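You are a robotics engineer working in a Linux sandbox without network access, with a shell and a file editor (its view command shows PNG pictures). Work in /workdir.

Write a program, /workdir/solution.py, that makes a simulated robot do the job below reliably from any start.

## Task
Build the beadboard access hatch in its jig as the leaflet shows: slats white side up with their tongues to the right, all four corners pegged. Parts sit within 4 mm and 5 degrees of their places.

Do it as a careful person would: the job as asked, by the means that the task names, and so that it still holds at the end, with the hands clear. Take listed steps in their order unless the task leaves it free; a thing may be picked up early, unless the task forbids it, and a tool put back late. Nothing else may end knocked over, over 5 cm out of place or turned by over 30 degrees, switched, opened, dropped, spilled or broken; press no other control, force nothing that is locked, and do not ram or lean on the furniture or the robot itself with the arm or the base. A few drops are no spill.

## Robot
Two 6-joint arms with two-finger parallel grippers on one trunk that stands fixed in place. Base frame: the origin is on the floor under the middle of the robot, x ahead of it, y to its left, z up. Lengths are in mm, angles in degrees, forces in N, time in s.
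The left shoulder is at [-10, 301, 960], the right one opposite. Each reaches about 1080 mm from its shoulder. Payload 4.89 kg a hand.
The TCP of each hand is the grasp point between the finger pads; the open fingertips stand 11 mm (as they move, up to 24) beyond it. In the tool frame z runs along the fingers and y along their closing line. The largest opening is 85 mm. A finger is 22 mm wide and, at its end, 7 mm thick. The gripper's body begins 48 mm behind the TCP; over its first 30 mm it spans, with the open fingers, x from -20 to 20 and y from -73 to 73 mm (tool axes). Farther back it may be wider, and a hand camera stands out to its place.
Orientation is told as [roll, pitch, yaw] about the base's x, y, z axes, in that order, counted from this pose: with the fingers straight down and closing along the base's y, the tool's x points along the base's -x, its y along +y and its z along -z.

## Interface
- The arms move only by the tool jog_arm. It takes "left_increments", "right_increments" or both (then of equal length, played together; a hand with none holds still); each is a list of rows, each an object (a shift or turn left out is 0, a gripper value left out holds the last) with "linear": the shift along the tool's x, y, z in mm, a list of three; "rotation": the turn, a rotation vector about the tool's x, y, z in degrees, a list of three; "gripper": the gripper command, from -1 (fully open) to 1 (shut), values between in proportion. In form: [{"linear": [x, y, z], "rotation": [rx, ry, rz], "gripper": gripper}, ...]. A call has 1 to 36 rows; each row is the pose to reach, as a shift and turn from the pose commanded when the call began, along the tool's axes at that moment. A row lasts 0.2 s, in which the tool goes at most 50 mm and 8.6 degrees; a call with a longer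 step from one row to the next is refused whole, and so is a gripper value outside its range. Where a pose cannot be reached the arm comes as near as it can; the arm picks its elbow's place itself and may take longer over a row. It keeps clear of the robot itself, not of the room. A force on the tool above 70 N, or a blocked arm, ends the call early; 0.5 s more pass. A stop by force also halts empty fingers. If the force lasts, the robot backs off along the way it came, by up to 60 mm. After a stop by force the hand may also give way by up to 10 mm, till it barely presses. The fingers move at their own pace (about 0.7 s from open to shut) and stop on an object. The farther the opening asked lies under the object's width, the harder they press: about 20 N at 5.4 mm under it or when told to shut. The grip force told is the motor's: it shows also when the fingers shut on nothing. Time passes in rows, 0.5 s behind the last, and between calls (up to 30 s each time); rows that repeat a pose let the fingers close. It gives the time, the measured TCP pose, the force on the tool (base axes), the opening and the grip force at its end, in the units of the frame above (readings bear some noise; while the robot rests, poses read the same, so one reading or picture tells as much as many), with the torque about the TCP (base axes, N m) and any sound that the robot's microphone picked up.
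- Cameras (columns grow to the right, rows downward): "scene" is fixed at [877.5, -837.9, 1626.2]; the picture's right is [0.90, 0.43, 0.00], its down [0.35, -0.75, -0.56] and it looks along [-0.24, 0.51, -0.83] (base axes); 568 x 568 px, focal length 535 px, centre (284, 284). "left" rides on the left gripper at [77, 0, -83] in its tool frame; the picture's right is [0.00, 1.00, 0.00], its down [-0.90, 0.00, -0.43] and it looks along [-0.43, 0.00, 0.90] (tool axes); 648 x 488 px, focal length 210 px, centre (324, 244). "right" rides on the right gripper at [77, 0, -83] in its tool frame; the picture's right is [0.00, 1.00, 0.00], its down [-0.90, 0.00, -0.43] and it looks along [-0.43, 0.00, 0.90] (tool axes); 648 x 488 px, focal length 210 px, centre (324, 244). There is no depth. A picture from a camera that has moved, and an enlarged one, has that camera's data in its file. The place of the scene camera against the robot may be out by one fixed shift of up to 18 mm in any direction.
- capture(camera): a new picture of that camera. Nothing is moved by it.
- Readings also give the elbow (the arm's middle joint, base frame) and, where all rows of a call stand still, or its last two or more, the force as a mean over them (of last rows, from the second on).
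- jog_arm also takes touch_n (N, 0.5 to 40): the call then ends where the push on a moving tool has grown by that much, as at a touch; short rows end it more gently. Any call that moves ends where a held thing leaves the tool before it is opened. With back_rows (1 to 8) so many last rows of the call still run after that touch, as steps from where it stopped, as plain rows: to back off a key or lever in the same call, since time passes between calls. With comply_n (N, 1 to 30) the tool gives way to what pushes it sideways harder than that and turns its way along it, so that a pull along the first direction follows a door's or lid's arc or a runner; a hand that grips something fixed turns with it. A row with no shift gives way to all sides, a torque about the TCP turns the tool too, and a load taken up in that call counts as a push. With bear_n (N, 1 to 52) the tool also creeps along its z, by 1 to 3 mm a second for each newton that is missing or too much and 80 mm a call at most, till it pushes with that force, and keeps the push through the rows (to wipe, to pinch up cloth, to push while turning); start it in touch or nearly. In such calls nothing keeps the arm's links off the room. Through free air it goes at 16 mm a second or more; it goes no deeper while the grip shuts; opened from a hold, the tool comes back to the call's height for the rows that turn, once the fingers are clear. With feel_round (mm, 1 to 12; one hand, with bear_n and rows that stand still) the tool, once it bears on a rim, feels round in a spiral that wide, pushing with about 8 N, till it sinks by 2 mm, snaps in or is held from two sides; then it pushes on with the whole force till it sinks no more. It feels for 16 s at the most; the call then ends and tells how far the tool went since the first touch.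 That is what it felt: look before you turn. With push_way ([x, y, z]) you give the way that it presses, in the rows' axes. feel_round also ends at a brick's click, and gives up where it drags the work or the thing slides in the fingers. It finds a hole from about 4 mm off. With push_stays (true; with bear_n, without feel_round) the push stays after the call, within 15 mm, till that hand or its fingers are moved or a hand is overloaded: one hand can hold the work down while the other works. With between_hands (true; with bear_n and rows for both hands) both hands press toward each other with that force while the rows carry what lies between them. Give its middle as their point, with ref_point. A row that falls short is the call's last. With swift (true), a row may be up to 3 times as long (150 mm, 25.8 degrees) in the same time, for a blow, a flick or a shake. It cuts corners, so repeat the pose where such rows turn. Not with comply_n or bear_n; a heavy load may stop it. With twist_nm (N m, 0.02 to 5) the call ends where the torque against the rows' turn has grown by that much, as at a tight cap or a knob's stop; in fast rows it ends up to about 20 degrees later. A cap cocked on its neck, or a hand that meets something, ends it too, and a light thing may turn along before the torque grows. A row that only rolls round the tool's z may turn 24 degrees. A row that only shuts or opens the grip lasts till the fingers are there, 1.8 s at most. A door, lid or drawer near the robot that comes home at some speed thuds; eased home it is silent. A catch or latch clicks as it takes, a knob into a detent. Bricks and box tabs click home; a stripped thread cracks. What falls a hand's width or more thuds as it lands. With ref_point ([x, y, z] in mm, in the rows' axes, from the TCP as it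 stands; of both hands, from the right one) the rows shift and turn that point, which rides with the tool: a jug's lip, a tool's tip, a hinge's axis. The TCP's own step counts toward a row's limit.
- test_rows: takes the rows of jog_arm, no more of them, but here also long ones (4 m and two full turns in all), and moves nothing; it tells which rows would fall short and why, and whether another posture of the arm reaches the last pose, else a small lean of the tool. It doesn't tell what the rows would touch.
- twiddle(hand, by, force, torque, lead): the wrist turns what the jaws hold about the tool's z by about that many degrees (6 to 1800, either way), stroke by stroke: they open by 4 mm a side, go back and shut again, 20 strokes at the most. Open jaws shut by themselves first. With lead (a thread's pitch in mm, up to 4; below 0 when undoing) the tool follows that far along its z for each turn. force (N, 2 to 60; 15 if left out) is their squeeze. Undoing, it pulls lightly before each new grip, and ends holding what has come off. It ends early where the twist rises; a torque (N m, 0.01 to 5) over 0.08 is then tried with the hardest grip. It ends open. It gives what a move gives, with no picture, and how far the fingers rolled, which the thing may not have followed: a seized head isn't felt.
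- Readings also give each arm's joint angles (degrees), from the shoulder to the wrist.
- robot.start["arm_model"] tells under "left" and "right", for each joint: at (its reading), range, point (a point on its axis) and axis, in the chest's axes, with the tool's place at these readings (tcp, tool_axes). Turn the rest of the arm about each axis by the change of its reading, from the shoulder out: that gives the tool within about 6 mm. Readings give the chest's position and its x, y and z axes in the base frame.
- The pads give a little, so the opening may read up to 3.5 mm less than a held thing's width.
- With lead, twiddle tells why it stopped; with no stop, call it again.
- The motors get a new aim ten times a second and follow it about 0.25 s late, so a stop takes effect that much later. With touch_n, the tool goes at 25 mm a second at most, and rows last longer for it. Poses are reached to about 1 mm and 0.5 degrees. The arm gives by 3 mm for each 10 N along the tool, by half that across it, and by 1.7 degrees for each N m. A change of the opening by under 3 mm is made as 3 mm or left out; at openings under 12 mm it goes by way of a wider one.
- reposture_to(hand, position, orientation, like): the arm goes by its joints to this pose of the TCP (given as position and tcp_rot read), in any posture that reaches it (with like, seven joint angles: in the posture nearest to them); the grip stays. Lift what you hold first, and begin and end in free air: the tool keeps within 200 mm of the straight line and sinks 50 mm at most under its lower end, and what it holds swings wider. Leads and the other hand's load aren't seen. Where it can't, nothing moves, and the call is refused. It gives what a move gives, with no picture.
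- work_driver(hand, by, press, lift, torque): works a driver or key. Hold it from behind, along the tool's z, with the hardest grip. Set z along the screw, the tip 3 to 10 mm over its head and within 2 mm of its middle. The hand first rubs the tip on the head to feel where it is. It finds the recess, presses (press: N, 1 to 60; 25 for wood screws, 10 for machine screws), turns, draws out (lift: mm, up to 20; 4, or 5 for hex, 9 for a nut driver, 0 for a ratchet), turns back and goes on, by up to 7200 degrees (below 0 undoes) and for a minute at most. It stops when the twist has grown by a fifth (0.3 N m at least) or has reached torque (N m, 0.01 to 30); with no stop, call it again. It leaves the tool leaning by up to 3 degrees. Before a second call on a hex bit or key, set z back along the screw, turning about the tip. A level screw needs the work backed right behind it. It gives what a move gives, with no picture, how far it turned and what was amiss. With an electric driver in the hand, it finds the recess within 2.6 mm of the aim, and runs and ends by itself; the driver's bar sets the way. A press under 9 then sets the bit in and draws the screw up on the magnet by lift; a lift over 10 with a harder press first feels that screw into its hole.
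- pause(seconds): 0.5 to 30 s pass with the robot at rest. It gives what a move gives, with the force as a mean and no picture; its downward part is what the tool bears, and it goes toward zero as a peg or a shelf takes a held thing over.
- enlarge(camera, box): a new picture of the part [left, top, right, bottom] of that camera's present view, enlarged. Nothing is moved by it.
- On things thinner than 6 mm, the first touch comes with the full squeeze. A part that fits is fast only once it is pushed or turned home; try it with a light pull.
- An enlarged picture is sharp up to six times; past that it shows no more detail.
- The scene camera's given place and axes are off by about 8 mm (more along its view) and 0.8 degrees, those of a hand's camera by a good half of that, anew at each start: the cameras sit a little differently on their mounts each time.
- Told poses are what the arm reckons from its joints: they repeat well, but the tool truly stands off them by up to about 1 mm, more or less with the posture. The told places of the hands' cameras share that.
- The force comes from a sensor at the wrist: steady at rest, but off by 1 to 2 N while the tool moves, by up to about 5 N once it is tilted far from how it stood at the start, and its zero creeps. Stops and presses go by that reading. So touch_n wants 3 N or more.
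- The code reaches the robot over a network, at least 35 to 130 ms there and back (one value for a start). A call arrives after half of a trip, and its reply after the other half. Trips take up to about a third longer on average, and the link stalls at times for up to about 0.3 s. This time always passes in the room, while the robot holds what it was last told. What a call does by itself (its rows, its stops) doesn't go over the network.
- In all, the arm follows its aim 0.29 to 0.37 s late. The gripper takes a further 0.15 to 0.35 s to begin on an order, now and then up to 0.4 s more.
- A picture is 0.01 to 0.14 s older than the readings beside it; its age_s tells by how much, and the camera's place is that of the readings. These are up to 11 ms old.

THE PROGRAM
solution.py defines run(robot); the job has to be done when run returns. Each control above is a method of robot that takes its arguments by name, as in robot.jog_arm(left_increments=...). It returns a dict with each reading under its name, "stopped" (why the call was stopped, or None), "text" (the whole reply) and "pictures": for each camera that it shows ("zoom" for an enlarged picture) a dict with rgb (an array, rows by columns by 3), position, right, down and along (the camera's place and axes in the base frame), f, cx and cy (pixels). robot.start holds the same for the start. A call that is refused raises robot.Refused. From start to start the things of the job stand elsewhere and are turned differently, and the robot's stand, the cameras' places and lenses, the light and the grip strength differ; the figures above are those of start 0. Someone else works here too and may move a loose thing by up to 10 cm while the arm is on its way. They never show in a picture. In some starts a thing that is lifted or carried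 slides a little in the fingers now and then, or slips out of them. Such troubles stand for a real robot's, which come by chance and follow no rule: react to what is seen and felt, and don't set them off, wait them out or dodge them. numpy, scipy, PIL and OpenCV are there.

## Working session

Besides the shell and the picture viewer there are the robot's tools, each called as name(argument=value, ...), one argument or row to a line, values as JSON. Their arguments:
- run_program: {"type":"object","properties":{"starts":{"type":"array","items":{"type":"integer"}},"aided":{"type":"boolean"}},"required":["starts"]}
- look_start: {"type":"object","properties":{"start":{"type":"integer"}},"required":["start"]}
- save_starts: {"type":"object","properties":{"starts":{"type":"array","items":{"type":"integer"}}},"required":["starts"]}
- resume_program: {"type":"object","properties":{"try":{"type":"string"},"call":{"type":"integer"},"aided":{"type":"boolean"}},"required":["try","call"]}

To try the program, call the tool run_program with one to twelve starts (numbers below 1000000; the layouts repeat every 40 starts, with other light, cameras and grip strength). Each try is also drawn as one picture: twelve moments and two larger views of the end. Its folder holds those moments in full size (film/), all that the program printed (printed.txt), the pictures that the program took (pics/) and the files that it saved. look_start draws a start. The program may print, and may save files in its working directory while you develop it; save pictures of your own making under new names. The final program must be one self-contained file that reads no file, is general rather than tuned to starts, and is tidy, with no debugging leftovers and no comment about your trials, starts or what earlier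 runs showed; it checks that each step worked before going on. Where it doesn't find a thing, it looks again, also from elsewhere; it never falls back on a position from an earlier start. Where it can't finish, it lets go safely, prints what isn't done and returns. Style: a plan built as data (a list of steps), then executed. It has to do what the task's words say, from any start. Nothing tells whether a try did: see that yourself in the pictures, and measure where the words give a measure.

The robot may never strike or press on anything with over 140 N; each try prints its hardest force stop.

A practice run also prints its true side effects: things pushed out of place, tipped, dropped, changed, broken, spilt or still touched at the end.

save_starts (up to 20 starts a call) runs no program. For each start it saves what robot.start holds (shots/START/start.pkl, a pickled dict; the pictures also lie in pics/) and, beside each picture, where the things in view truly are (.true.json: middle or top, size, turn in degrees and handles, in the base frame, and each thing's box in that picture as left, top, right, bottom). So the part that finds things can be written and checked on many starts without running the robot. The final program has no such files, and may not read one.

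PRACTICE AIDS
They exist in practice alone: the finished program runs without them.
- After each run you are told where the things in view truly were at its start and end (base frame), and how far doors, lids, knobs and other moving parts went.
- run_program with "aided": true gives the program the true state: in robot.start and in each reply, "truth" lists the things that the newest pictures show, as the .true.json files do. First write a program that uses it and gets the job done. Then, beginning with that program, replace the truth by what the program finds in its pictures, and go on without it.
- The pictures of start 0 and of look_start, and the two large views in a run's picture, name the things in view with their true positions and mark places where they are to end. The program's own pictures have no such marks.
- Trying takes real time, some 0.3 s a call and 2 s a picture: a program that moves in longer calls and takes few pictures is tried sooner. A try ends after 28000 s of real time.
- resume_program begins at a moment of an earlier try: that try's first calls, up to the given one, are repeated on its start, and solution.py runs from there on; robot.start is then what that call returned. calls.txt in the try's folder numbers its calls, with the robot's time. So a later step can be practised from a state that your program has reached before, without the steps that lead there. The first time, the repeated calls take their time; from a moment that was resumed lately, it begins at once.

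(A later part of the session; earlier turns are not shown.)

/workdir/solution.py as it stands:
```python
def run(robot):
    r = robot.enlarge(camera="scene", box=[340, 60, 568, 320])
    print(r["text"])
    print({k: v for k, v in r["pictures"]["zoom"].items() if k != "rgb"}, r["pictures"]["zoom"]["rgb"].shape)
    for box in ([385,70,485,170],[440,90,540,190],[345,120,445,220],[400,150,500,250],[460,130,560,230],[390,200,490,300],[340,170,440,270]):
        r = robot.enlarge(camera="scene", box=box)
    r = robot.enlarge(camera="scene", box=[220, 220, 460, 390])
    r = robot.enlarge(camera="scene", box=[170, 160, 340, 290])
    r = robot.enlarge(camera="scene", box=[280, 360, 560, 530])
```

View /workdir/runs/003_start1/film.png

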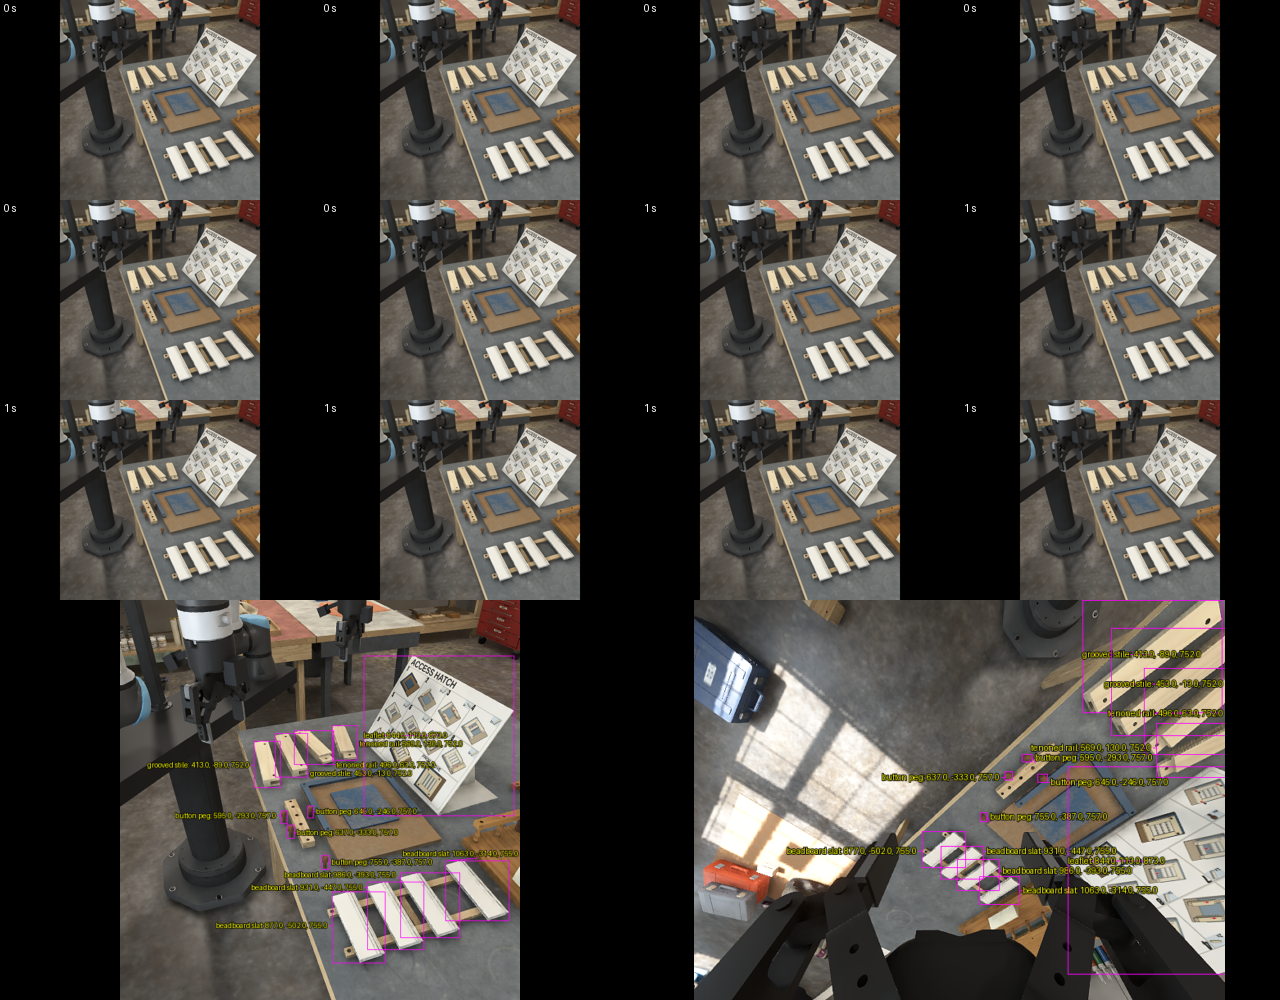

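View /workdir/runs/003_start1/pics/001_zoom.png

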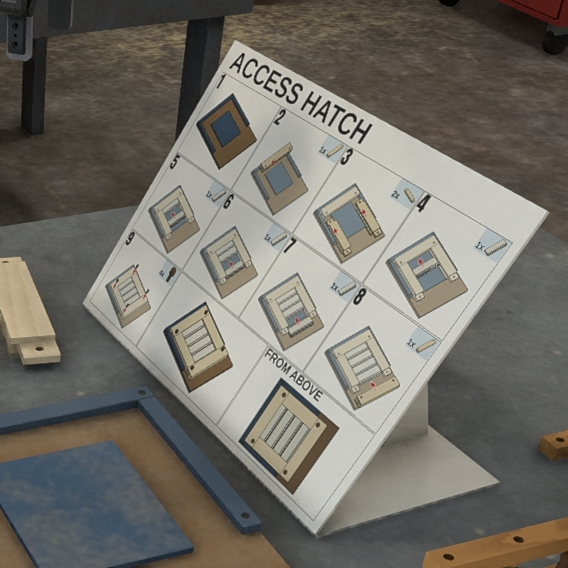

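```bash
cd /workdir; python3 -c "
from PIL import Image
im=Image.new('RGB',(568*3,568))
for i in range(3):
    im.paste(Image.open(f'runs/003_start1/pics/{9+i:03d}_zoom.png'),((i%3)*568,0))
im.save('/tmp/m0.png')
"
```

```text
(no output)
```

View /tmp/m0.png

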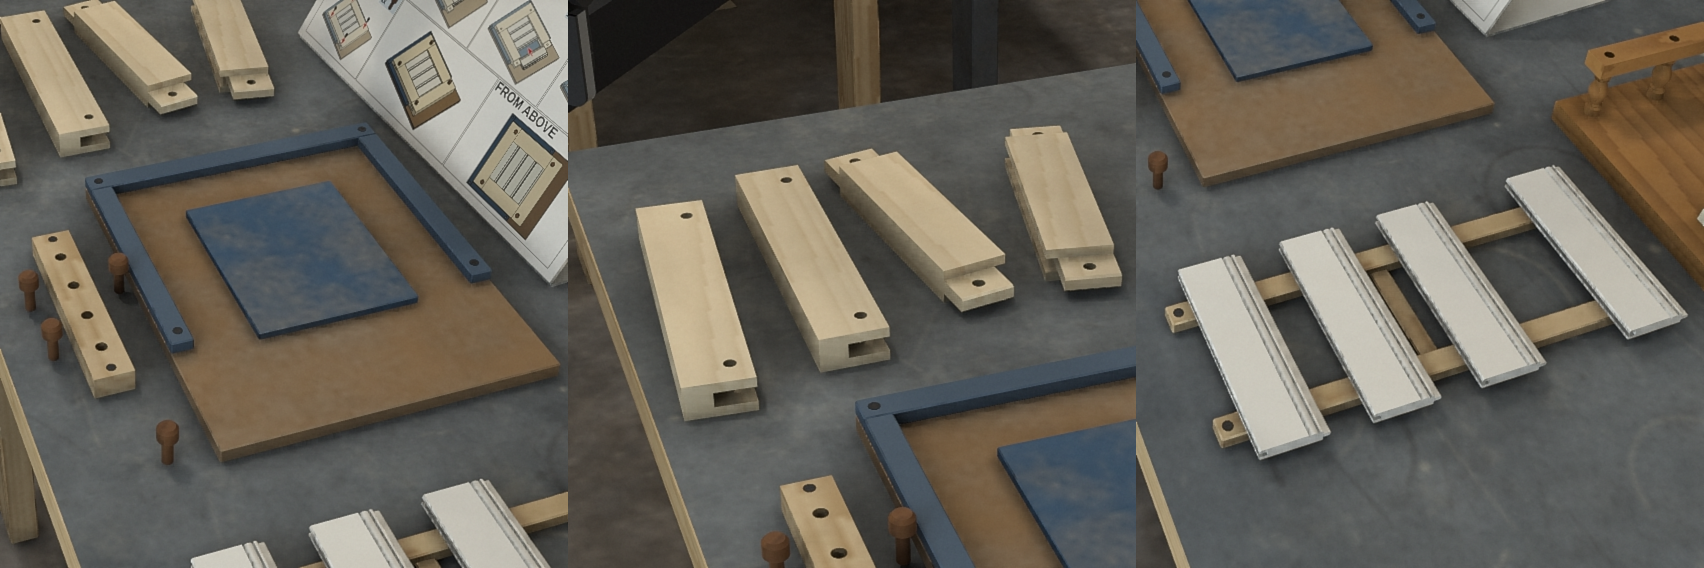

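```bash
cd /workdir; cat > /tmp/rect.py <<'EOF'
import cv2, json, numpy as np
D='runs/003_start1/pics/'
c1=json.load(open(D+'001_zoom.json'))
src=np.float32([[235,41],[549,213],[318,536],[82,303]])
W,H=1680,1300
dst=np.float32([[0,0],[W,0],[W,H],[0,H]])
Hm=cv2.getPerspectiveTransform(dst,src)
K=lambda c:np.array([[c['f'],0,c['cx']],[0,c['f'],c['cy']],[0,0,1]])
out=cv2.warpPerspective(cv2.imread(D+'001_zoom.png'),Hm,(W,H),flags=cv2.INTER_CUBIC|cv2.WARP_INVERSE_MAP)
for i in range(2,9):
    c=json.load(open(D+f'{i:03d}_zoom.json'))
    M=K(c)@np.linalg.inv(K(c1))@Hm
    im=cv2.imread(D+f'{i:03d}_zoom.png')
    w=cv2.warpPerspective(im,M,(W,H),flags=cv2.INTER_CUBIC|cv2.WARP_INVERSE_MAP)
    m=cv2.warpPerspective(np.ones(im.shape[:2],np.uint8),M,(W,H),flags=cv2.INTER_NEAREST|cv2.WARP_INVERSE_MAP)
    m=cv2.erode(m,np.ones((9,9)))
    out[m>0]=w[m>0]
cv2.imwrite('/tmp/leaf.png',out)
EOF
python3 /tmp/rect.py
```

```text
(no output)
```

View /tmp/leaf.png

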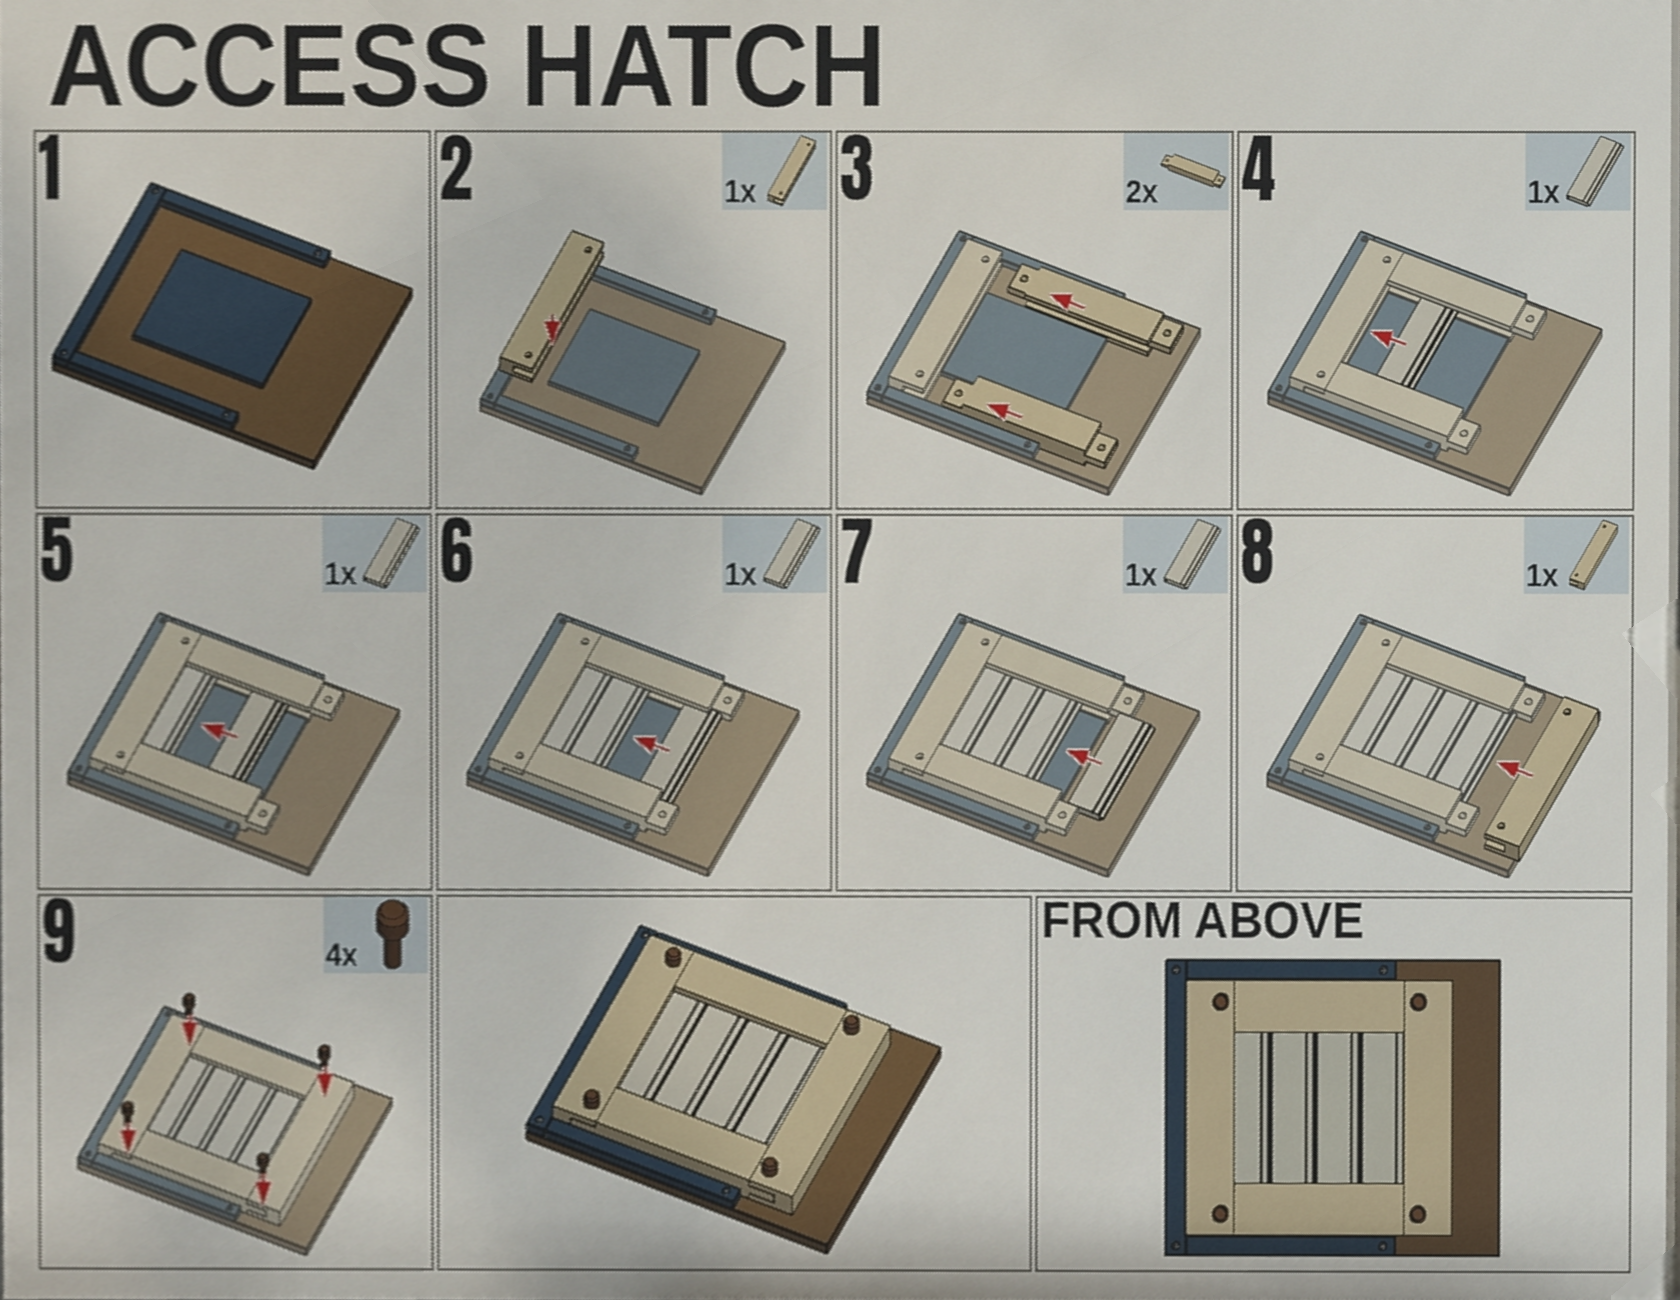

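```bash
cd /workdir; mkdir -p dev; cat > dev/truth.py <<'EOF'
import json,pickle,numpy as np
def things(s):
    T={}
    for c in ['scene','left','right']:
        for t in json.load(open(f'/workdir/shots/{s}/pics/000_{c}.true.json'))['things']:
            T[(t['name'],tuple(t['centre']))]=t
    return list(T.values())
def start(s): return pickle.load(open(f'/workdir/shots/{s}/start.pkl','rb'))
def uv(p):
    return (p[0]-p[1])/2**.5,(p[0]+p[1])/2**.5
EOF
python3 -c "
import sys; sys.path.insert(0,'dev')
from truth import *
for s in range(40):
    T=things(s)
    o=f'{s}: '
    for n in ['stile','rail','slat','peg','leaflet']:
        o+=n[:2]+' '
        for t in sorted([t for t in T if t['name'].endswith(n)],key=lambda t:uv(t['centre'])[0 if n=='peg' else 1]):
            u,v=uv(t['centre'])
            yaw=(t['yaw']+45+180)%360-180
            if n=='peg': o+=f\"({u:.0f},{v:.0f}\"+('' if t['centre'][2]==757 else f\",{t['centre'][2]:.0f}/{t['tilt']}\")+')'
            else: o+=f\"({u:.0f},{v:.0f};{yaw:.0f}{'' if t['tilt']==0 else '/'+str(t['tilt'])})\"
        o+=' '
    print(o)
"
```

```text
0: st (354,193;83)(400,284;96) ra (411,359;-1)(448,440;1) sl (1025,216;90)(1025,292;90)(1025,369;90)(1025,446;90) pe (632,235)(678,168)(802,158)(861,170) le (641,667;-7) 
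1: st (355,229;86)(330,311;90) ra (306,395;9)(310,494;170) sl (975,265;90)(974,342;90)(975,419;90)(974,530;91) pe (628,214)(630,282)(686,215)(808,260) le (517,677;4) 
2: st (327,249;87)(350,330;90) ra (373,426;1)(321,513;-172) sl (878,230;83/5)(974,342;90)(975,419;90)(976,547;89/19) pe (559,201)(595,246,762/0)(622,202)(629,268) le (559,665;0) 
3: st (256,294;-92)(392,364;88) ra (314,475;2)(315,582;0) sl (907,305;85/6)(975,392;90)(975,469;90)(975,547;90) pe (525,274)(632,296,762/0)(788,324)(796,274) le (530,758;-8) 
4: st (443,203;90)(396,288;85) ra (443,371;-2)(355,455;177) sl (1025,216;90)(1025,292;90)(1025,369;90)(1025,446;90) pe (609,193)(636,156)(709,236)(727,147) le (573,664;7) 
5: st (332,226;89)(344,322;83) ra (356,440;6)(386,523;174) sl (908,256;78/6)(974,342;90)(975,419;90)(976,503;87) pe (556,255)(600,279)(638,276)(771,202) le (513,711;-6) 
6: st (313,299;84)(382,382;86) ra (350,457;0)(390,549;-17) sl (974,315;90)(974,383;92)(974,470;90)(975,547;90) pe (645,328)(699,264,747/83)(795,338,753/48)(866,312) le (547,755;-3) 
7: st (399,260;-92)(436,334;88) ra (448,419;177)(358,506;0) sl (966,239;100/7)(1025,342;90)(1025,419;90)(1025,496;90) pe (644,221)(673,266)(807,281)(897,314) le (547,689;-8) 
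8: st (288,231;-84)(352,321;96) ra (347,432;-179)(346,530;1) sl (975,265;90)(974,342;90)(975,419;90)(974,496;90) pe (632,218)(699,221)(729,267)(819,274) le (574,689;0) 
9: st (249,239;94)(332,340;87) ra (371,416;-4)(309,524;-13) sl (975,265;90)(974,342;90)(975,419;90)(974,496;90) pe (540,287)(615,286)(745,222)(829,215) le (567,713;7) 
10: st (376,346;80)(274,436;91) ra (292,517;3)(346,601;-3) sl (925,365;90)(925,443;90)(925,519;90)(925,597;90) pe (546,346,762/0)(649,298)(694,342)(764,356) le (483,767;-2) 
11: st (320,257;86)(361,336;91) ra (363,402;1)(377,504;177) sl (918,253;90/8)(974,342;90)(975,419;90)(974,496;90) pe (522,221)(595,246,762/0)(655,213)(755,283) le (525,713;6) 
12: st (366,244;88)(425,343;90) ra (402,409;2)(381,507;-2) sl (1025,265;90)(1025,342;90)(1025,419;90)(1025,496;90) pe (524,284)(617,270)(759,194)(897,211) le (577,713;5) 
13: st (325,307;96)(339,386;86) ra (383,462;-3)(337,561;-175) sl (975,315;90)(975,392;90)(975,469;90)(919,565;82/8) pe (479,382)(557,291)(609,250)(663,326) le (534,735;1) 
14: st (439,262;86)(383,338;93) ra (354,412;0)(382,494;6) sl (920,227;90/5)(1025,342;90)(1025,419;90)(1025,496;90) pe (646,246,762/0)(696,286)(703,209)(782,266) le (619,679;6) 
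15: st (415,295;102)(349,389;95) ra (350,457;0)(351,549;11) sl (974,315;90)(975,392;90)(974,468;92)(917,583;87/7) pe (594,272)(651,330)(668,296,762/0)(723,275) le (595,735;-6) 
16: st (452,196;82)(364,286;92) ra (396,365;6)(380,486;-8) sl (1025,216;90)(1025,301;90)(1025,369;90)(967,436;94/7) pe (654,235)(694,168)(697,230)(764,223) le (550,658;-2) 
17: st (300,354;94)(270,436;89) ra (288,500;-1)(298,618;13) sl (925,365;90)(925,443;90)(925,519;90)(926,596;90) pe (546,346,762/0)(554,380,746/81)(686,371)(776,424) le  
18: st (396,298;-91)(394,394;90) ra (304,464;-3)(355,560;-14) sl (916,317;95/7)(975,392;90)(975,469;90)(975,547;90) pe (621,243)(631,331)(675,337)(767,302) le (506,735;-1) 
19: st (438,235;96)(298,332;-99) ra (350,408;0)(352,537;-164) sl (975,265;90)(974,342;90)(975,419;90)(975,491;91) pe (611,274)(617,204)(697,287)(818,221) le (540,702;0) 
20: st (452,254;97)(340,342;90) ra (339,409;3)(274,491;176) sl (975,265;90)(974,342;90)(975,419;90)(974,496;90) pe (632,246,762/0)(672,282)(853,255)(854,300) le (546,692;-1) 
21: st (454,197;90)(286,270;84) ra (407,352;5)(437,438;-2) sl (932,195;102/5)(1025,292;90)(1025,369;90)(962,477;98/7) pe (549,345)(660,171)(707,140)(795,235) le (493,629;11) 
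22: st (372,283;90)(324,375;94) ra (364,456;-6)(397,549;-11) sl (918,307;85/7)(975,392;90)(974,470;90)(914,588;81/7) pe (598,326)(760,330)(781,277)(812,331) le (562,723;3) 
23: st (390,301;91)(326,391;88) ra (300,467;2)(308,542;1) sl (974,315;90)(975,392;90)(974,470;90)(975,547;90) pe (564,240)(626,248)(639,336)(842,303) le (569,725;6) 
24: st (409,240;96)(390,329;81) ra (354,417;-2)(359,499;-2) sl (921,243;89/8)(974,342;90)(975,419;90)(974,496;90) pe (636,205)(680,209)(711,286)(851,321) le (532,700;9) 
25: st (338,341;-101)(328,434;88) ra (346,508;-5)(333,586;4) sl (923,368;91)(925,443;90)(925,519;90)(925,597;90) pe (494,303)(606,380)(626,320)(740,380) le  
26: st (385,254;84)(313,337;94) ra (350,408;0)(330,479;176) sl (977,260;91)(974,342;90)(975,419;90)(917,497;83/7) pe (523,233)(589,278)(628,216)(666,284) le (503,658;-1) 
27: st (271,363;86)(300,430;90) ra (282,506;-172)(311,649;170) sl (925,365;90)(925,443;90)(925,519;90)(925,597;90) pe (473,364)(647,380,746/81)(693,334)(776,425) le (508,821;-3) 
28: st (346,244;82)(314,335;87) ra (392,455;3)(304,536;-179) sl (916,245;90/8)(974,342;90)(975,419;90)(974,496;90) pe (489,291)(658,278)(767,233)(853,330) le (548,706;-8) 
29: st (448,279;85)(304,362;84) ra (339,454;-1)(262,537;175) sl (974,315;90)(975,392;90)(974,470;90)(975,547;90) pe (612,321)(622,249)(728,333)(768,308) le (572,754;0) 
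30: st (399,235;92)(353,317;85) ra (317,397;6)(245,502;-8) sl (975,265;90)(974,342;90)(975,419;90)(974,496;90) pe (556,284)(647,220)(747,251)(766,286) le (595,696;-11) 
31: st (512,144;101)(478,235;92) ra (448,327;7)(483,426;-178) sl (1075,165;90)(1074,243;92)(1075,320;90)(1013,397;98/7) pe (691,173)(789,187)(837,177)(928,238) le (633,612;-1) 
32: st (281,243;82)(368,320;89) ra (338,423;170)(285,511;-179) sl (975,265;90)(974,342;90)(975,419;90)(974,496;90) pe (544,216)(589,281)(595,246,762/0)(738,266,756/28) le (523,687;-6) 
33: st (426,207;96)(391,288;93) ra (432,361;4)(409,461;10) sl (1025,216;90)(1025,292;90)(1025,369;90)(1025,446;90) pe (605,221)(686,231)(882,196)(919,185) le (631,648;7) 
34: st (328,252;82)(355,341;87) ra (368,414;1)(339,511;10) sl (975,265;90)(974,342;90)(975,419;90)(975,496;90) pe (578,221)(610,287)(646,282)(827,233) le (540,697;5) 
35: st (317,199;97)(424,281;89) ra (363,373;-2)(418,474;9) sl (964,222;92/7)(1025,292;90)(1025,369;90)(1025,446;90) pe (538,207)(626,218)(734,235)(829,164) le (569,643;-2) 
36: st (341,352;95)(286,432;89) ra (312,518;2)(312,592;-2) sl (867,346;94/7)(863,445;81/7)(925,519;90)(867,628;94/7) pe (482,358)(556,313)(692,344,756/28)(757,342) le (376,752;6) 
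37: st (361,275;93)(305,370;97) ra (323,456;-5)(298,559;-17) sl (974,315;90)(975,392;90)(974,470;90)(975,547;90) pe (710,322)(723,248)(769,303)(812,336) le (519,750;7) 
38: st (378,225;96)(352,303;93) ra (332,416;24)(349,534;-172) sl (975,265;90)(974,342;90)(975,419;90)(974,496;90) pe (538,286)(643,214)(717,226)(841,256) le (576,693;-1) 
39: st (325,342;89)(304,423;92) ra (260,509;172)(256,610;-5) sl (925,365;90)(925,443;90)(926,521;89)(862,599;97/7) pe (520,374)(591,382)(638,378)(725,364) le (532,792;11) 
```

```bash
cd /workdir; cat > dev/x0.py <<'EOF'
import pickle
import numpy as np
from scipy.spatial.transform import Rotation as Rot
DOWN = np.diag([-1., 1., -1.])
def axes(rpy): return Rot.from_euler('xyz', rpy, degrees=True).as_matrix() @ DOWN
def B(u,v,z): return np.array([(u+v)/2**.5,(v-u)/2**.5,z])
class Arm:
    def __init__(s, robot, name):
        s.robot, s.name = robot, name
        s.take(robot.start); s.cp, s.cR = s.p.copy(), s.R.copy()
    def take(s, r):
        s.r = r
        s.p = np.array(r[s.name+'_position']); s.R = axes(r[s.name+'_tcp_rot'])
    def go(s, p, R=None, grip=None, step=40, hold=0, **kw):
        R = s.cR if R is None else R
        d = s.cR.T @ (np.array(p)-s.cp); w = Rot.from_matrix(s.cR.T @ R).as_rotvec(degrees=True)
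        n = max(1, int(np.ceil(max(np.linalg.norm(d)/step, np.linalg.norm(w)/8))))
        rows = [dict(linear=list(map(float,d*k/n)), rotation=list(map(float,w*k/n))) for k in range(1, n+1)]
        rows += [dict(rows[-1]) for _ in range(hold)]
        if grip is not None:
            for r in rows: r['gripper'] = grip
        r = s.robot.jog_arm(**{s.name+'_increments': rows}, **kw)
        s.take(r)
        s.cp, s.cR = np.array(p, float), R
        print('go', np.round(p,1), 'err', np.round(s.p-p,2), np.round(Rot.from_matrix(s.R@R.T).as_rotvec(degrees=True),2), 'F', r[s.name+'_wrist_force'], 'gap', r[s.name+'_finger_gap'], r[s.name+'_joint angles'], r['stopped'], 't', r['t'])
        if r['stopped']: s.cp = s.p.copy()
        return r
EOF
cat dev/x0.py > solution.py; cat >> solution.py <<'EOF'
def run(robot):
    L, Rr = Arm(robot,'left'), Arm(robot,'right')
    r = L.go([300, 520, 1150])
    print(r['text'], list(r.keys()), list(r['pictures'].keys()))
    log=[]
    def shot(box=None):
        r = robot.capture(camera='right') if box is None else robot.enlarge(camera='right', box=box)
        log.append(dict(pic=list(r['pictures'].values())[0], p=Rr.p, R=Rr.R))
        return r
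    # over the jig
    for (u,v,z,yaw,tilt) in [(700,420,900,-45,0),(700,420,900,45,0),(700,420,900,-135,0),(700,400,960,0,25),(680,420,860,-45,25),(700,420,860,45,25),(720,420,860,135,25),(700,420,860,-135,25)]:
        R = Rot.from_euler('z',yaw,degrees=True).as_matrix()@axes([0,tilt,0])
        y0=np.degrees(np.arctan2(-Rr.cR[1,0],-Rr.cR[0,0]))
        if abs(yaw-y0)>170:
            Rr.go(B(700,400,960), axes([0,0,(yaw+y0)/2]))
        Rr.go(B(u,v,z), R, hold=2)
        r=shot()
    print(r['text'], list(r.keys()))
    pickle.dump(log, open('log.pkl','wb'))
EOF
```

```text
(no output)
```

run_program(
  starts=[1],
  aided=true,
)

```text
start 1: the program ran to its end; ended at 40 s after 19 calls; force stops 0; side effects: none; picture: runs/004_start1/film.png
truly, at the start (base frame, mm): grooved stile middle [413.0, -89.0, 752.0], turned 41.0 degrees; tenoned rail middle [496.0, 63.0, 752.0], turned -36.0 degrees; grooved stile middle [453.0, -13.0, 752.0], turned 45.0 degrees; tenoned rail middle [569.0, 130.0, 752.0], turned 125.0 degrees; beadboard slat middle [877.0, -502.0, 755.0], turned 45.0 degrees; button peg middle [595.0, -293.0, 757.0], turned -94.0 degrees; beadboard slat middle [931.0, -447.0, 755.0], turned 45.0 degrees; button peg middle [645.0, -246.0, 757.0], turned -109.0 degrees; beadboard slat middle [986.0, -393.0, 755.0], turned 45.0 degrees; button peg middle [637.0, -333.0, 757.0], turned -9.0 degrees; beadboard slat middle [1063.0, -314.0, 755.0], turned 46.0 degrees; button peg middle [755.0, -387.0, 757.0], turned 144.0 degrees; leaflet middle [844.0, 113.0, 873.0], turned -41.0 degrees
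truly, at the end (base frame, mm): grooved stile middle [413.0, -89.0, 752.0], turned 41.0 degrees; tenoned rail middle [496.0, 63.0, 752.0], turned -36.0 degrees; grooved stile middle [453.0, -13.0, 752.0], turned 45.0 degrees; tenoned rail middle [569.0, 130.0, 752.0], turned 125.0 degrees; beadboard slat middle [877.0, -502.0, 755.0], turned 45.0 degrees; button peg middle [595.0, -293.0, 757.0], turned -94.0 degrees; beadboard slat middle [931.0, -447.0, 755.0], turned 45.0 degrees; button peg middle [645.0, -246.0, 757.0], turned -109.0 degrees; beadboard slat middle [986.0, -393.0, 755.0], turned 45.0 degrees; button peg middle [637.0, -333.0, 757.0], turned -9.0 degrees; beadboard slat middle [1063.0, -314.0, 755.0], turned 46.0 degrees; button peg middle [755.0, -387.0, 757.0], turned 144.0 degrees; leaflet middle [844.0, 113.0, 873.0], turned -41.0 degrees; finished sample shelf middle [1209.0, -261.0, 792.0], turned 135.0 degrees
113.5, 76.0, 89.8, -53.8]
left_elbow: [-87.0, 208.0, 1297.9]
right_position: [590.6, -451.5, 1084.7]
right_tcp_rot: [0.0, -0.1, 0.0]
right_wrist_force: [-0.4, -0.2, 0.5]
right_moment: [0.02, -0.05, 0.0]
right_finger_gap: 85.1
right_finger_force: 0.0
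right_joint angles: [-18.0, 3.5, 0.0, 94.9, 98.5, 89.9, -18.0]
right_elbow: [87.2, -421.0, 1384.0]
left joints allow a turn about the tool's z of: [120.0, -220.0]
chest position: [0.1, -0.1, 960.0]
chest axes: [[1.0, 0.0001, 0.0], [-0.0001, 1.0, 0.0], [0.0, 0.0, 1.0]] ['stopped', 'text', 't', 'left_position', 'left_tcp_rot', 'left_wrist_force', 'left_moment', 'left_finger_gap', 'left_finger_force', 'left_joint angles', 'left_elbow', 'right_position', 'right_tcp_rot', 'right_wrist_force', 'right_moment', 'right_finger_gap', 'right_finger_force', 'right_joint angles', 'right_elbow', "left joints allow a turn about the tool's z of", 'chest position', 'chest axes', 'truth', 'pictures'] []
go [ 792. -198.  900.] err [-0.06  0.09  0.  ] [-0.07 -0.07  0.2 ] F [0.1, 0.1, 0.1] gap 85.1 [6.8, 42.0, 0.0, 68.0, 110.1, 90.1, 51.6] None t 6.5
go [ 792. -198.  900.] err [-0.06 -0.11  0.2 ] [ 0.21 -0.07  0.2 ] F [0.7, -0.3, 0.4] gap 85.1 [6.7, 41.9, 0.0, 68.1, 110.2, 89.8, -38.5] None t 10.1
go [ 777.8 -212.1  960. ] err [-0.42  0.03  0.4 ] [-0.07 -0.07 -0.1 ] F [0.5, 0.1, 0.8] gap 85.1 [5.9, 36.9, 0.0, 67.5, 104.4, 90.1, 51.0] None t 13.2
go [ 792. -198.  900.] err [-0.16 -0.21  0.1 ] [0.14 0.14 0.1 ] F [0.7, -0.2, 0.4] gap 85.1 [6.7, 42.0, 0.0, 67.9, 109.9, 89.8, 141.6] None t 16.8
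go [ 777.8 -212.1  960. ] err [-0.42 -0.37 -0.1 ] [ 0.18  0.1  -0.28] F [-1.3, 1.0, -1.7] gap 85.1 [5.0, 56.1, 0.0, 30.3, 61.5, 87.6, 4.7] None t 21.6
go [ 777.8 -183.8  860. ] err [-0.12 -0.15  0.4 ] [ 0.06 -0.06 -0.14] F [-0.7, 1.4, -0.5] gap 85.1 [2.1, 50.3, 0.0, 57.8, 90.6, 71.8, 44.4] None t 24.0
go [ 792. -198.  860.] err [-0.16  0.19  0.3 ] [-0.2  -0.06 -0.12] F [-2.8, 0.2, -0.3] gap 85.1 [11.2, 59.3, 0.0, 39.7, 77.8, 103.7, -31.1] None t 27.6
go [ 806.1 -212.1  860. ] err [-0.7   0.23  0.  ] [ 0.19 -0.19  0.03] F [0.4, -0.4, 1.4] gap 85.1 [12.0, 43.3, 0.0, 80.0, 137.7, 110.6, -125.6] None t 31.2
go [ 777.8 -212.1  960. ] err [-0.52 -0.17  0.1 ] [0.1 0.  0.1] F [0.5, -0.8, 0.1] gap 85.1 [5.8, 36.8, 0.0, 67.6, 104.5, 89.9, 5.7] None t 35.5
go [ 792. -198.  860.] err [-0.86 -0.41 -0.2 ] [ 0.08 -0.21 -0.14] F [2.4, 0.6, 1.1] gap 85.1 [1.3, 38.2, 0.0, 91.0, 148.0, 73.0, 139.3] None t 40.3
taken ['stopped', 'text', 'taken', 'truth', 'pictures']
```

```bash
cd /workdir; ls runs/004_start1 runs/004_start1/pics; head -8 runs/004_start1/printed.txt; cat > dev/mont.py <<'EOF'
import sys
from PIL import Image
out=sys.argv[1]; cols=int(sys.argv[2]); fs=sys.argv[3:]
ims=[Image.open(f).convert('RGB') for f in fs]
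w=max(i.width for i in ims); h=max(i.height for i in ims)
M=Image.new('RGB',(w*cols,h*((len(ims)+cols-1)//cols)))
for k,i in enumerate(ims): M.paste(i,((k%cols)*w,(k//cols)*h))
M.save(out)
EOF
python3 dev/mont.py /tmp/m0.png 3 runs/004_start1/pics/00[1-6]_right.png
```

```text
runs/004_start1:
calls.txt
film
film.png
log.pkl
pics
printed.txt
solution.py

runs/004_start1/pics:
000_left.json
000_left.png
000_right.json
000_right.png
000_scene.json
000_scene.png
004_right.json
004_right.png
006_right.json
006_right.png
010_right.json
010_right.png
013_right.json
013_right.png
015_right.json
015_right.png
018_right.json
018_right.png
020_right.json
020_right.png
024_right.json
024_right.png
go [ 300  520 1150] err [ 0.2 -0.5  0. ] [-0.2 -0.1 -0.1] F [-0.2, 0.0, 0.4] gap 85.1 [-53.7, -37.4, 0.0, 113.5, 76.0, 89.8, -53.8] None t 3.3
t: 3.3
left_position: [300.2, 519.5, 1150.0]
left_tcp_rot: [-0.2, -0.1, -0.1]
left_wrist_force: [-0.2, 0.0, 0.4]
left_moment: [0.03, -0.01, -0.01]
left_finger_gap: 85.1
left_finger_force: 0.2
```

View /tmp/m0.png

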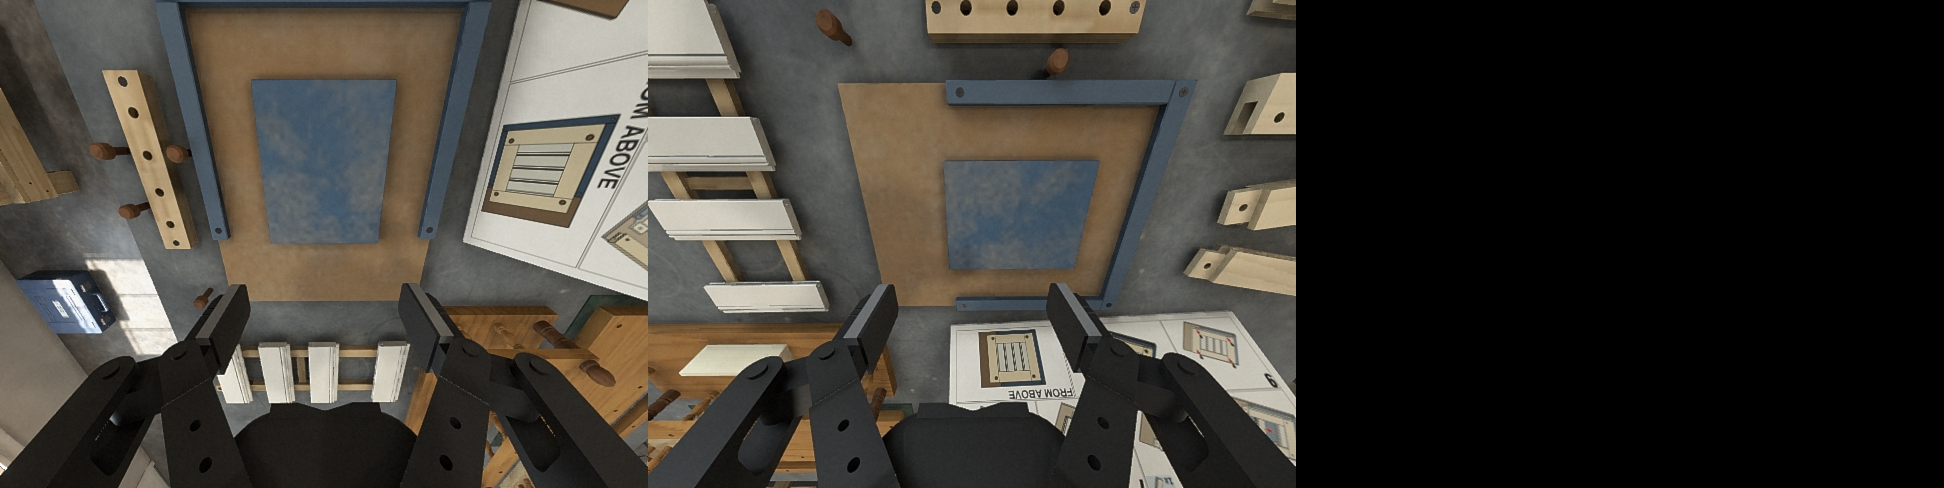

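```bash
cd /workdir; python3 dev/mont.py /tmp/m0.png 3 runs/004_start1/pics/0[12]?_right.png
```

```text
(no output)
```

View /tmp/m0.png

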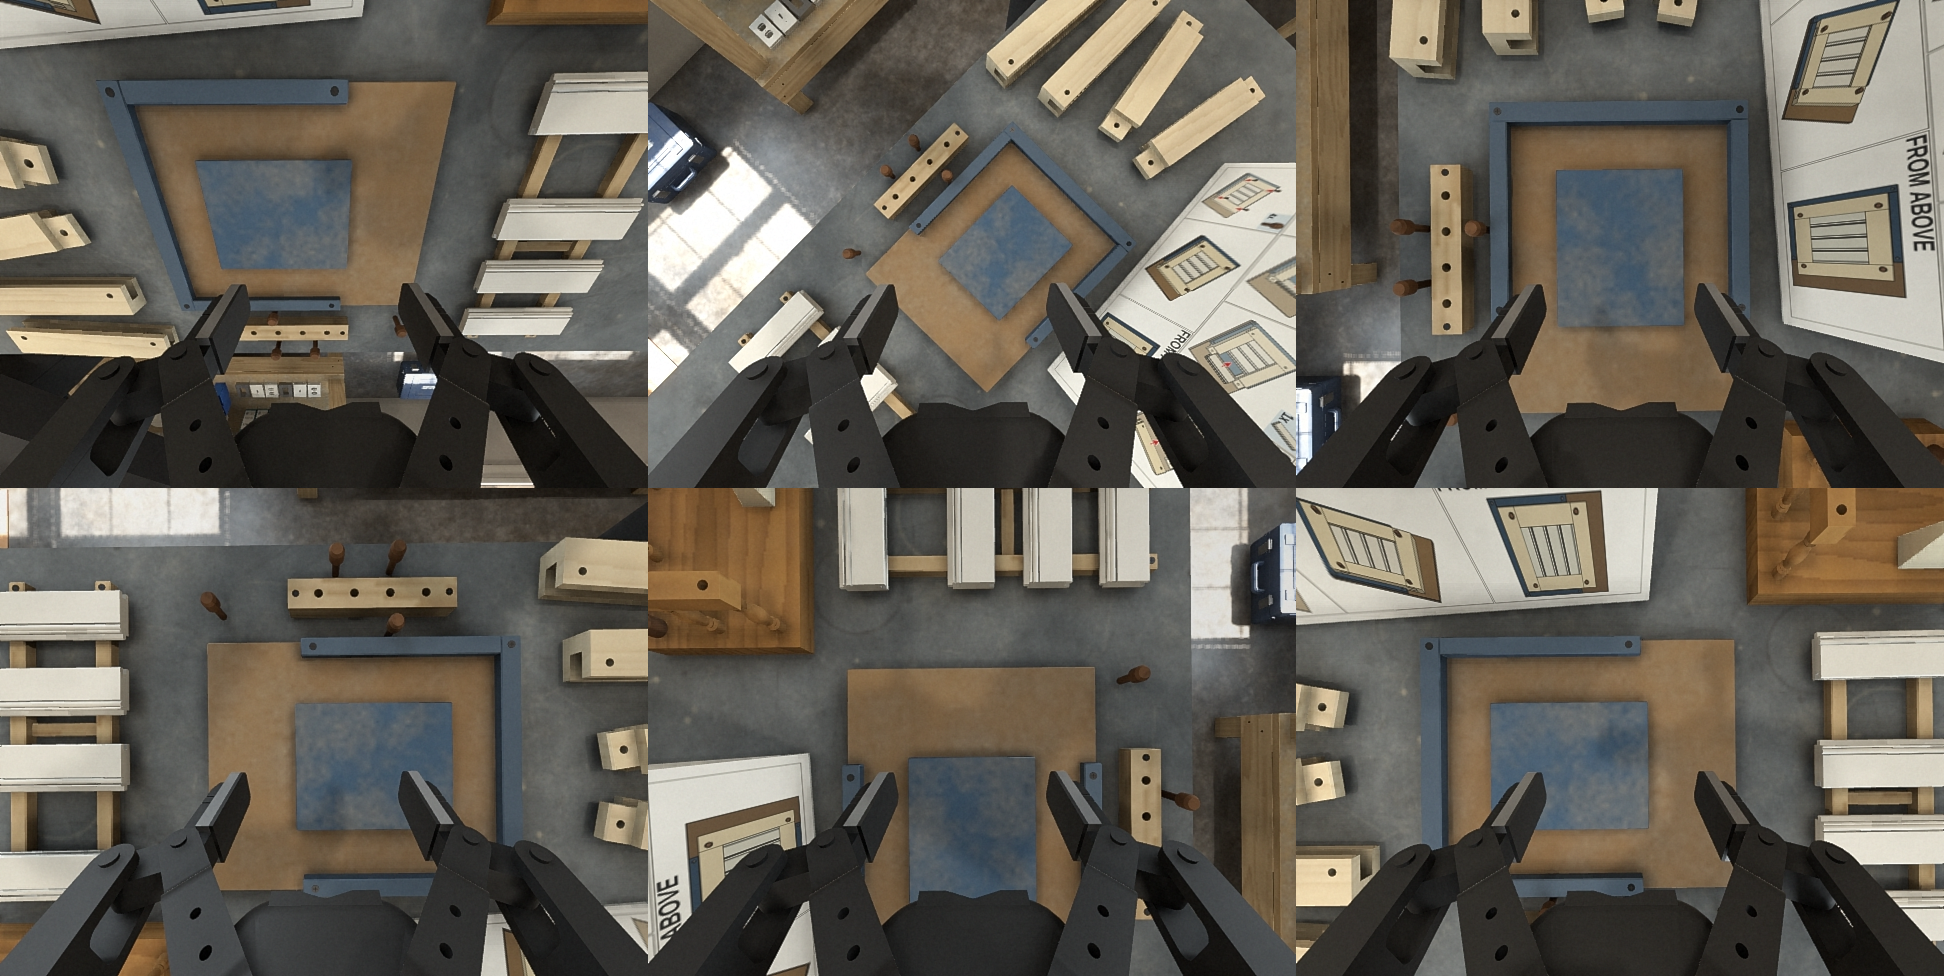

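```bash
cd /workdir; cat > dev/ba0.py <<'EOF'
import pickle, numpy as np, cv2
from scipy.optimize import least_squares
from scipy.spatial.transform import Rotation as Rot
log=pickle.load(open('runs/004_start1/log.pkl','rb'))
Q=np.array([[1,-1,0],[1,1,0],[0,0,2**.5]])/2**.5  # base->uvz
def cam(p,x=np.zeros(6)):
    R=np.array([p['right'],p['down'],p['along']]).T
    return Q@(p['position']+R@x[:3]), Q@R@Rot.from_rotvec(np.radians(x[3:])).as_matrix()
def proj(p,x,P):
    c,R=cam(p,x); q=(np.atleast_2d(P)-c)@R
    return q[:,:2]/q[:,2:]*p['f']+[p['cx'],p['cy']]
def back(p,x,uv,z):
    c,R=cam(p,x); d=R@np.array([(uv[0]-p['cx'])/p['f'],(uv[1]-p['cy'])/p['f'],1]); return c+d*(z-c[2])/d[2]
P=[l['pic'] for l in log]
for l in log:
    p=l['pic']; R=np.array([p['right'],p['down'],p['along']]).T
    print(np.round(l['R'].T@(p['position']-l['p']),2), np.round((l['R'].T@R).T.ravel(),4),p['f'])
# rough observations (view, px, py)
obs={'s_nr':[(0,218,230),(1,312,92),(3,270,226),(5,312,158)],
's_fr':[(0,429,230),(2,334,91),(7,336,158),(6,205,289)],
's_nl':[(1,534,92),(3,367,129),(4,202,111),(5,511,156)],
's_fl':[(1,460,305),(2,109,92),(4,443,110),(7,132,158),(3,480,243)],
'h1':[(0,133,113),(4,149,195),(5,426,105)],'h2':[(0,147,155),(4,150,231),(5,390,105),(1,411,7)],'h3':[(0,160,191),(4,150,267),(5,354,105),(6,498,328)],'h4':[(0,171,224),(4,150,303),(5,319,105),(6,498,292)],
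'st1':[(4,128,41),(5,582,83)],'st2':[(4,219,13),(5,609,174),(1,631,117)],'r1':[(1,595,207),(5,623,261),(7,26,219),(2,32,163)],'r2':[(1,559,266),(5,620,336),(7,22,293),(2,63,233)]}
def blob(im,u,v,r=7):
    g=im.astype(float).sum(2)
    for _ in range(3):
        u0,v0=int(round(u)),int(round(v)); w=g[max(v0-r,0):v0+r+1,u0-r:u0+r+1]
        bg=np.median(w[w>np.percentile(w,50)]); lo=np.percentile(w,6)
        a=np.clip((0.75*bg+0.25*lo-w)/(0.5*(bg-lo)),0,1)
        n,lab=cv2.connectedComponents((a>0).astype(np.uint8))
        yy,xx=np.mgrid[max(v0-r,0):v0+r+1,u0-r:u0+r+1]
        k=lab.ravel()[np.argmax((a*np.exp(-((xx-u)**2+(yy-v)**2)/18)).ravel())]
        a=a*(lab==k); u,v=(a*xx).sum()/a.sum(),(a*yy).sum()/a.sum()
    return u+.5,v+.5
O={k:[(i,*blob(P[i]['rgb'],u,v)) for i,u,v in o] for k,o in obs.items()}
names=list(O)
X0=np.array([back(P[O[k][0][0]],np.zeros(6),O[k][0][1:],762) for k in names])
def res(z):
    x=z[:6]; X=z[6:].reshape(-1,3)
    return np.concatenate([proj(P[i],x,X[j])[0]-[u,v] for j,k in enumerate(names) for i,u,v in O[k]])
s=least_squares(res,np.r_[np.zeros(6),X0.ravel()],loss='soft_l1',f_scale=.4)
print('cam',s.x[:6].round(2),'rms',np.sqrt(np.mean(s.fun**2)))
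r=s.fun.reshape(-1,2); n=0
for j,k in enumerate(names):
    print(k,s.x[6:].reshape(-1,3)[j].round(2),[(O[k][a][0],*r[n+a].round(1).tolist()) for a in range(len(O[k]))]); n+=len(O[k])
np.save('/tmp/cam1.npy',s.x[:6])
EOF
python3 dev/ba0.py
```

```text
[ 76.5    0.97 -82.63] [ 5.000e-04  1.000e+00  2.000e-04 -9.025e-01  6.000e-04 -4.305e-01
 -4.306e-01  0.000e+00  9.026e-01] 210.2
[ 76.01  -0.23 -82.77] [-4.000e-04  1.000e+00  1.000e-04 -9.025e-01 -3.000e-04 -4.307e-01
 -4.307e-01 -3.000e-04  9.025e-01] 210.2
[ 77.85   0.2  -82.8 ] [ 2.000e-04  1.000e+00  3.000e-04 -9.031e-01  4.000e-04 -4.294e-01
 -4.294e-01 -1.000e-04  9.031e-01] 210.2
[ 76.25   0.27 -83.1 ] [ 4.000e-04  1.000e+00  2.000e-04 -9.025e-01  5.000e-04 -4.308e-01
 -4.308e-01 -0.000e+00  9.025e-01] 210.2
[ 76.43   0.86 -83.08] [-4.000e-04  1.000e+00 -7.000e-04 -9.028e-01 -6.000e-04 -4.300e-01
 -4.301e-01  5.000e-04  9.028e-01] 210.2
[ 75.87  -0.27 -83.28] [-8.000e-04  1.000e+00 -3.000e-04 -9.025e-01 -8.000e-04 -4.305e-01
 -4.305e-01 -0.000e+00  9.026e-01] 210.2
[ 77.09  -1.06 -82.66] [-8.000e-04  1.000e+00 -7.000e-04 -9.025e-01 -1.000e-03 -4.307e-01
 -4.306e-01  2.000e-04  9.026e-01] 210.2
[ 77.85   0.37 -82.73] [-2.000e-04  1.000e+00 -1.000e-04 -9.024e-01 -2.000e-04 -4.309e-01
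 -4.309e-01  1.000e-04  9.024e-01] 210.2
cam [-0.04 -0.9  -1.05  0.23  0.08  0.29] rms 4.444088575913911
s_nr [710.22 302.06 761.73] [(0, -0.1, -0.1), (1, -0.1, 0.1), (3, 0.0, -0.1), (5, -0.0, 0.1)]
s_fr [709.66 541.24 761.26] [(0, 0.1, -0.1), (2, 0.1, 0.1), (7, -0.1, -0.0), (6, -0.0, -0.0)]
s_nl [514.31 301.49 760.87] [(1, 0.3, -0.3), (3, 0.2, 0.5), (4, -0.0, 0.2), (5, -0.0, 0.3)]
s_fl [513.58 540.79 761.36] [(1, -0.3, -0.1), (2, -0.1, 0.2), (4, 0.1, -0.2), (7, 0.2, -0.0), (3, 0.1, 0.0)]
h1 [595.78 246.04 756.22] [(0, -0.2, 0.0), (4, 0.2, 0.1), (5, 0.0, 0.0)]
h2 [632.09 246.7  756.91] [(0, -0.0, 0.1), (4, 0.2, 0.2), (5, 0.2, 0.1), (1, 0.1, -0.1)]
h3 [668.22 246.47 757.06] [(0, -0.1, 0.1), (4, 0.0, 0.1), (5, 0.1, -0.2), (6, -0.5, 0.0)]
h4 [704.46 246.46 757.01] [(0, -0.1, 0.1), (4, 0.1, 0.0), (5, -0.0, -0.2), (6, -0.2, 0.1)]
st1 [444.25 230.1  761.17] [(4, -0.1, -0.0), (5, -0.0, 0.1)]
st2 [420.83 321.05 763.22] [(4, -0.2, -0.0), (5, -0.2, 0.4), (1, 0.1, 0.0)]
r1 [105.91 466.83 545.19] [(1, 4.6, 0.1), (5, -4.1, 19.7), (7, 1.2, 21.0), (2, -8.8, 0.2)]
r2 [503.13 436.02 831.04] [(1, -3.7, -0.0), (5, 4.4, -18.5), (7, -0.3, -18.9), (2, 10.0, -0.1)]
```

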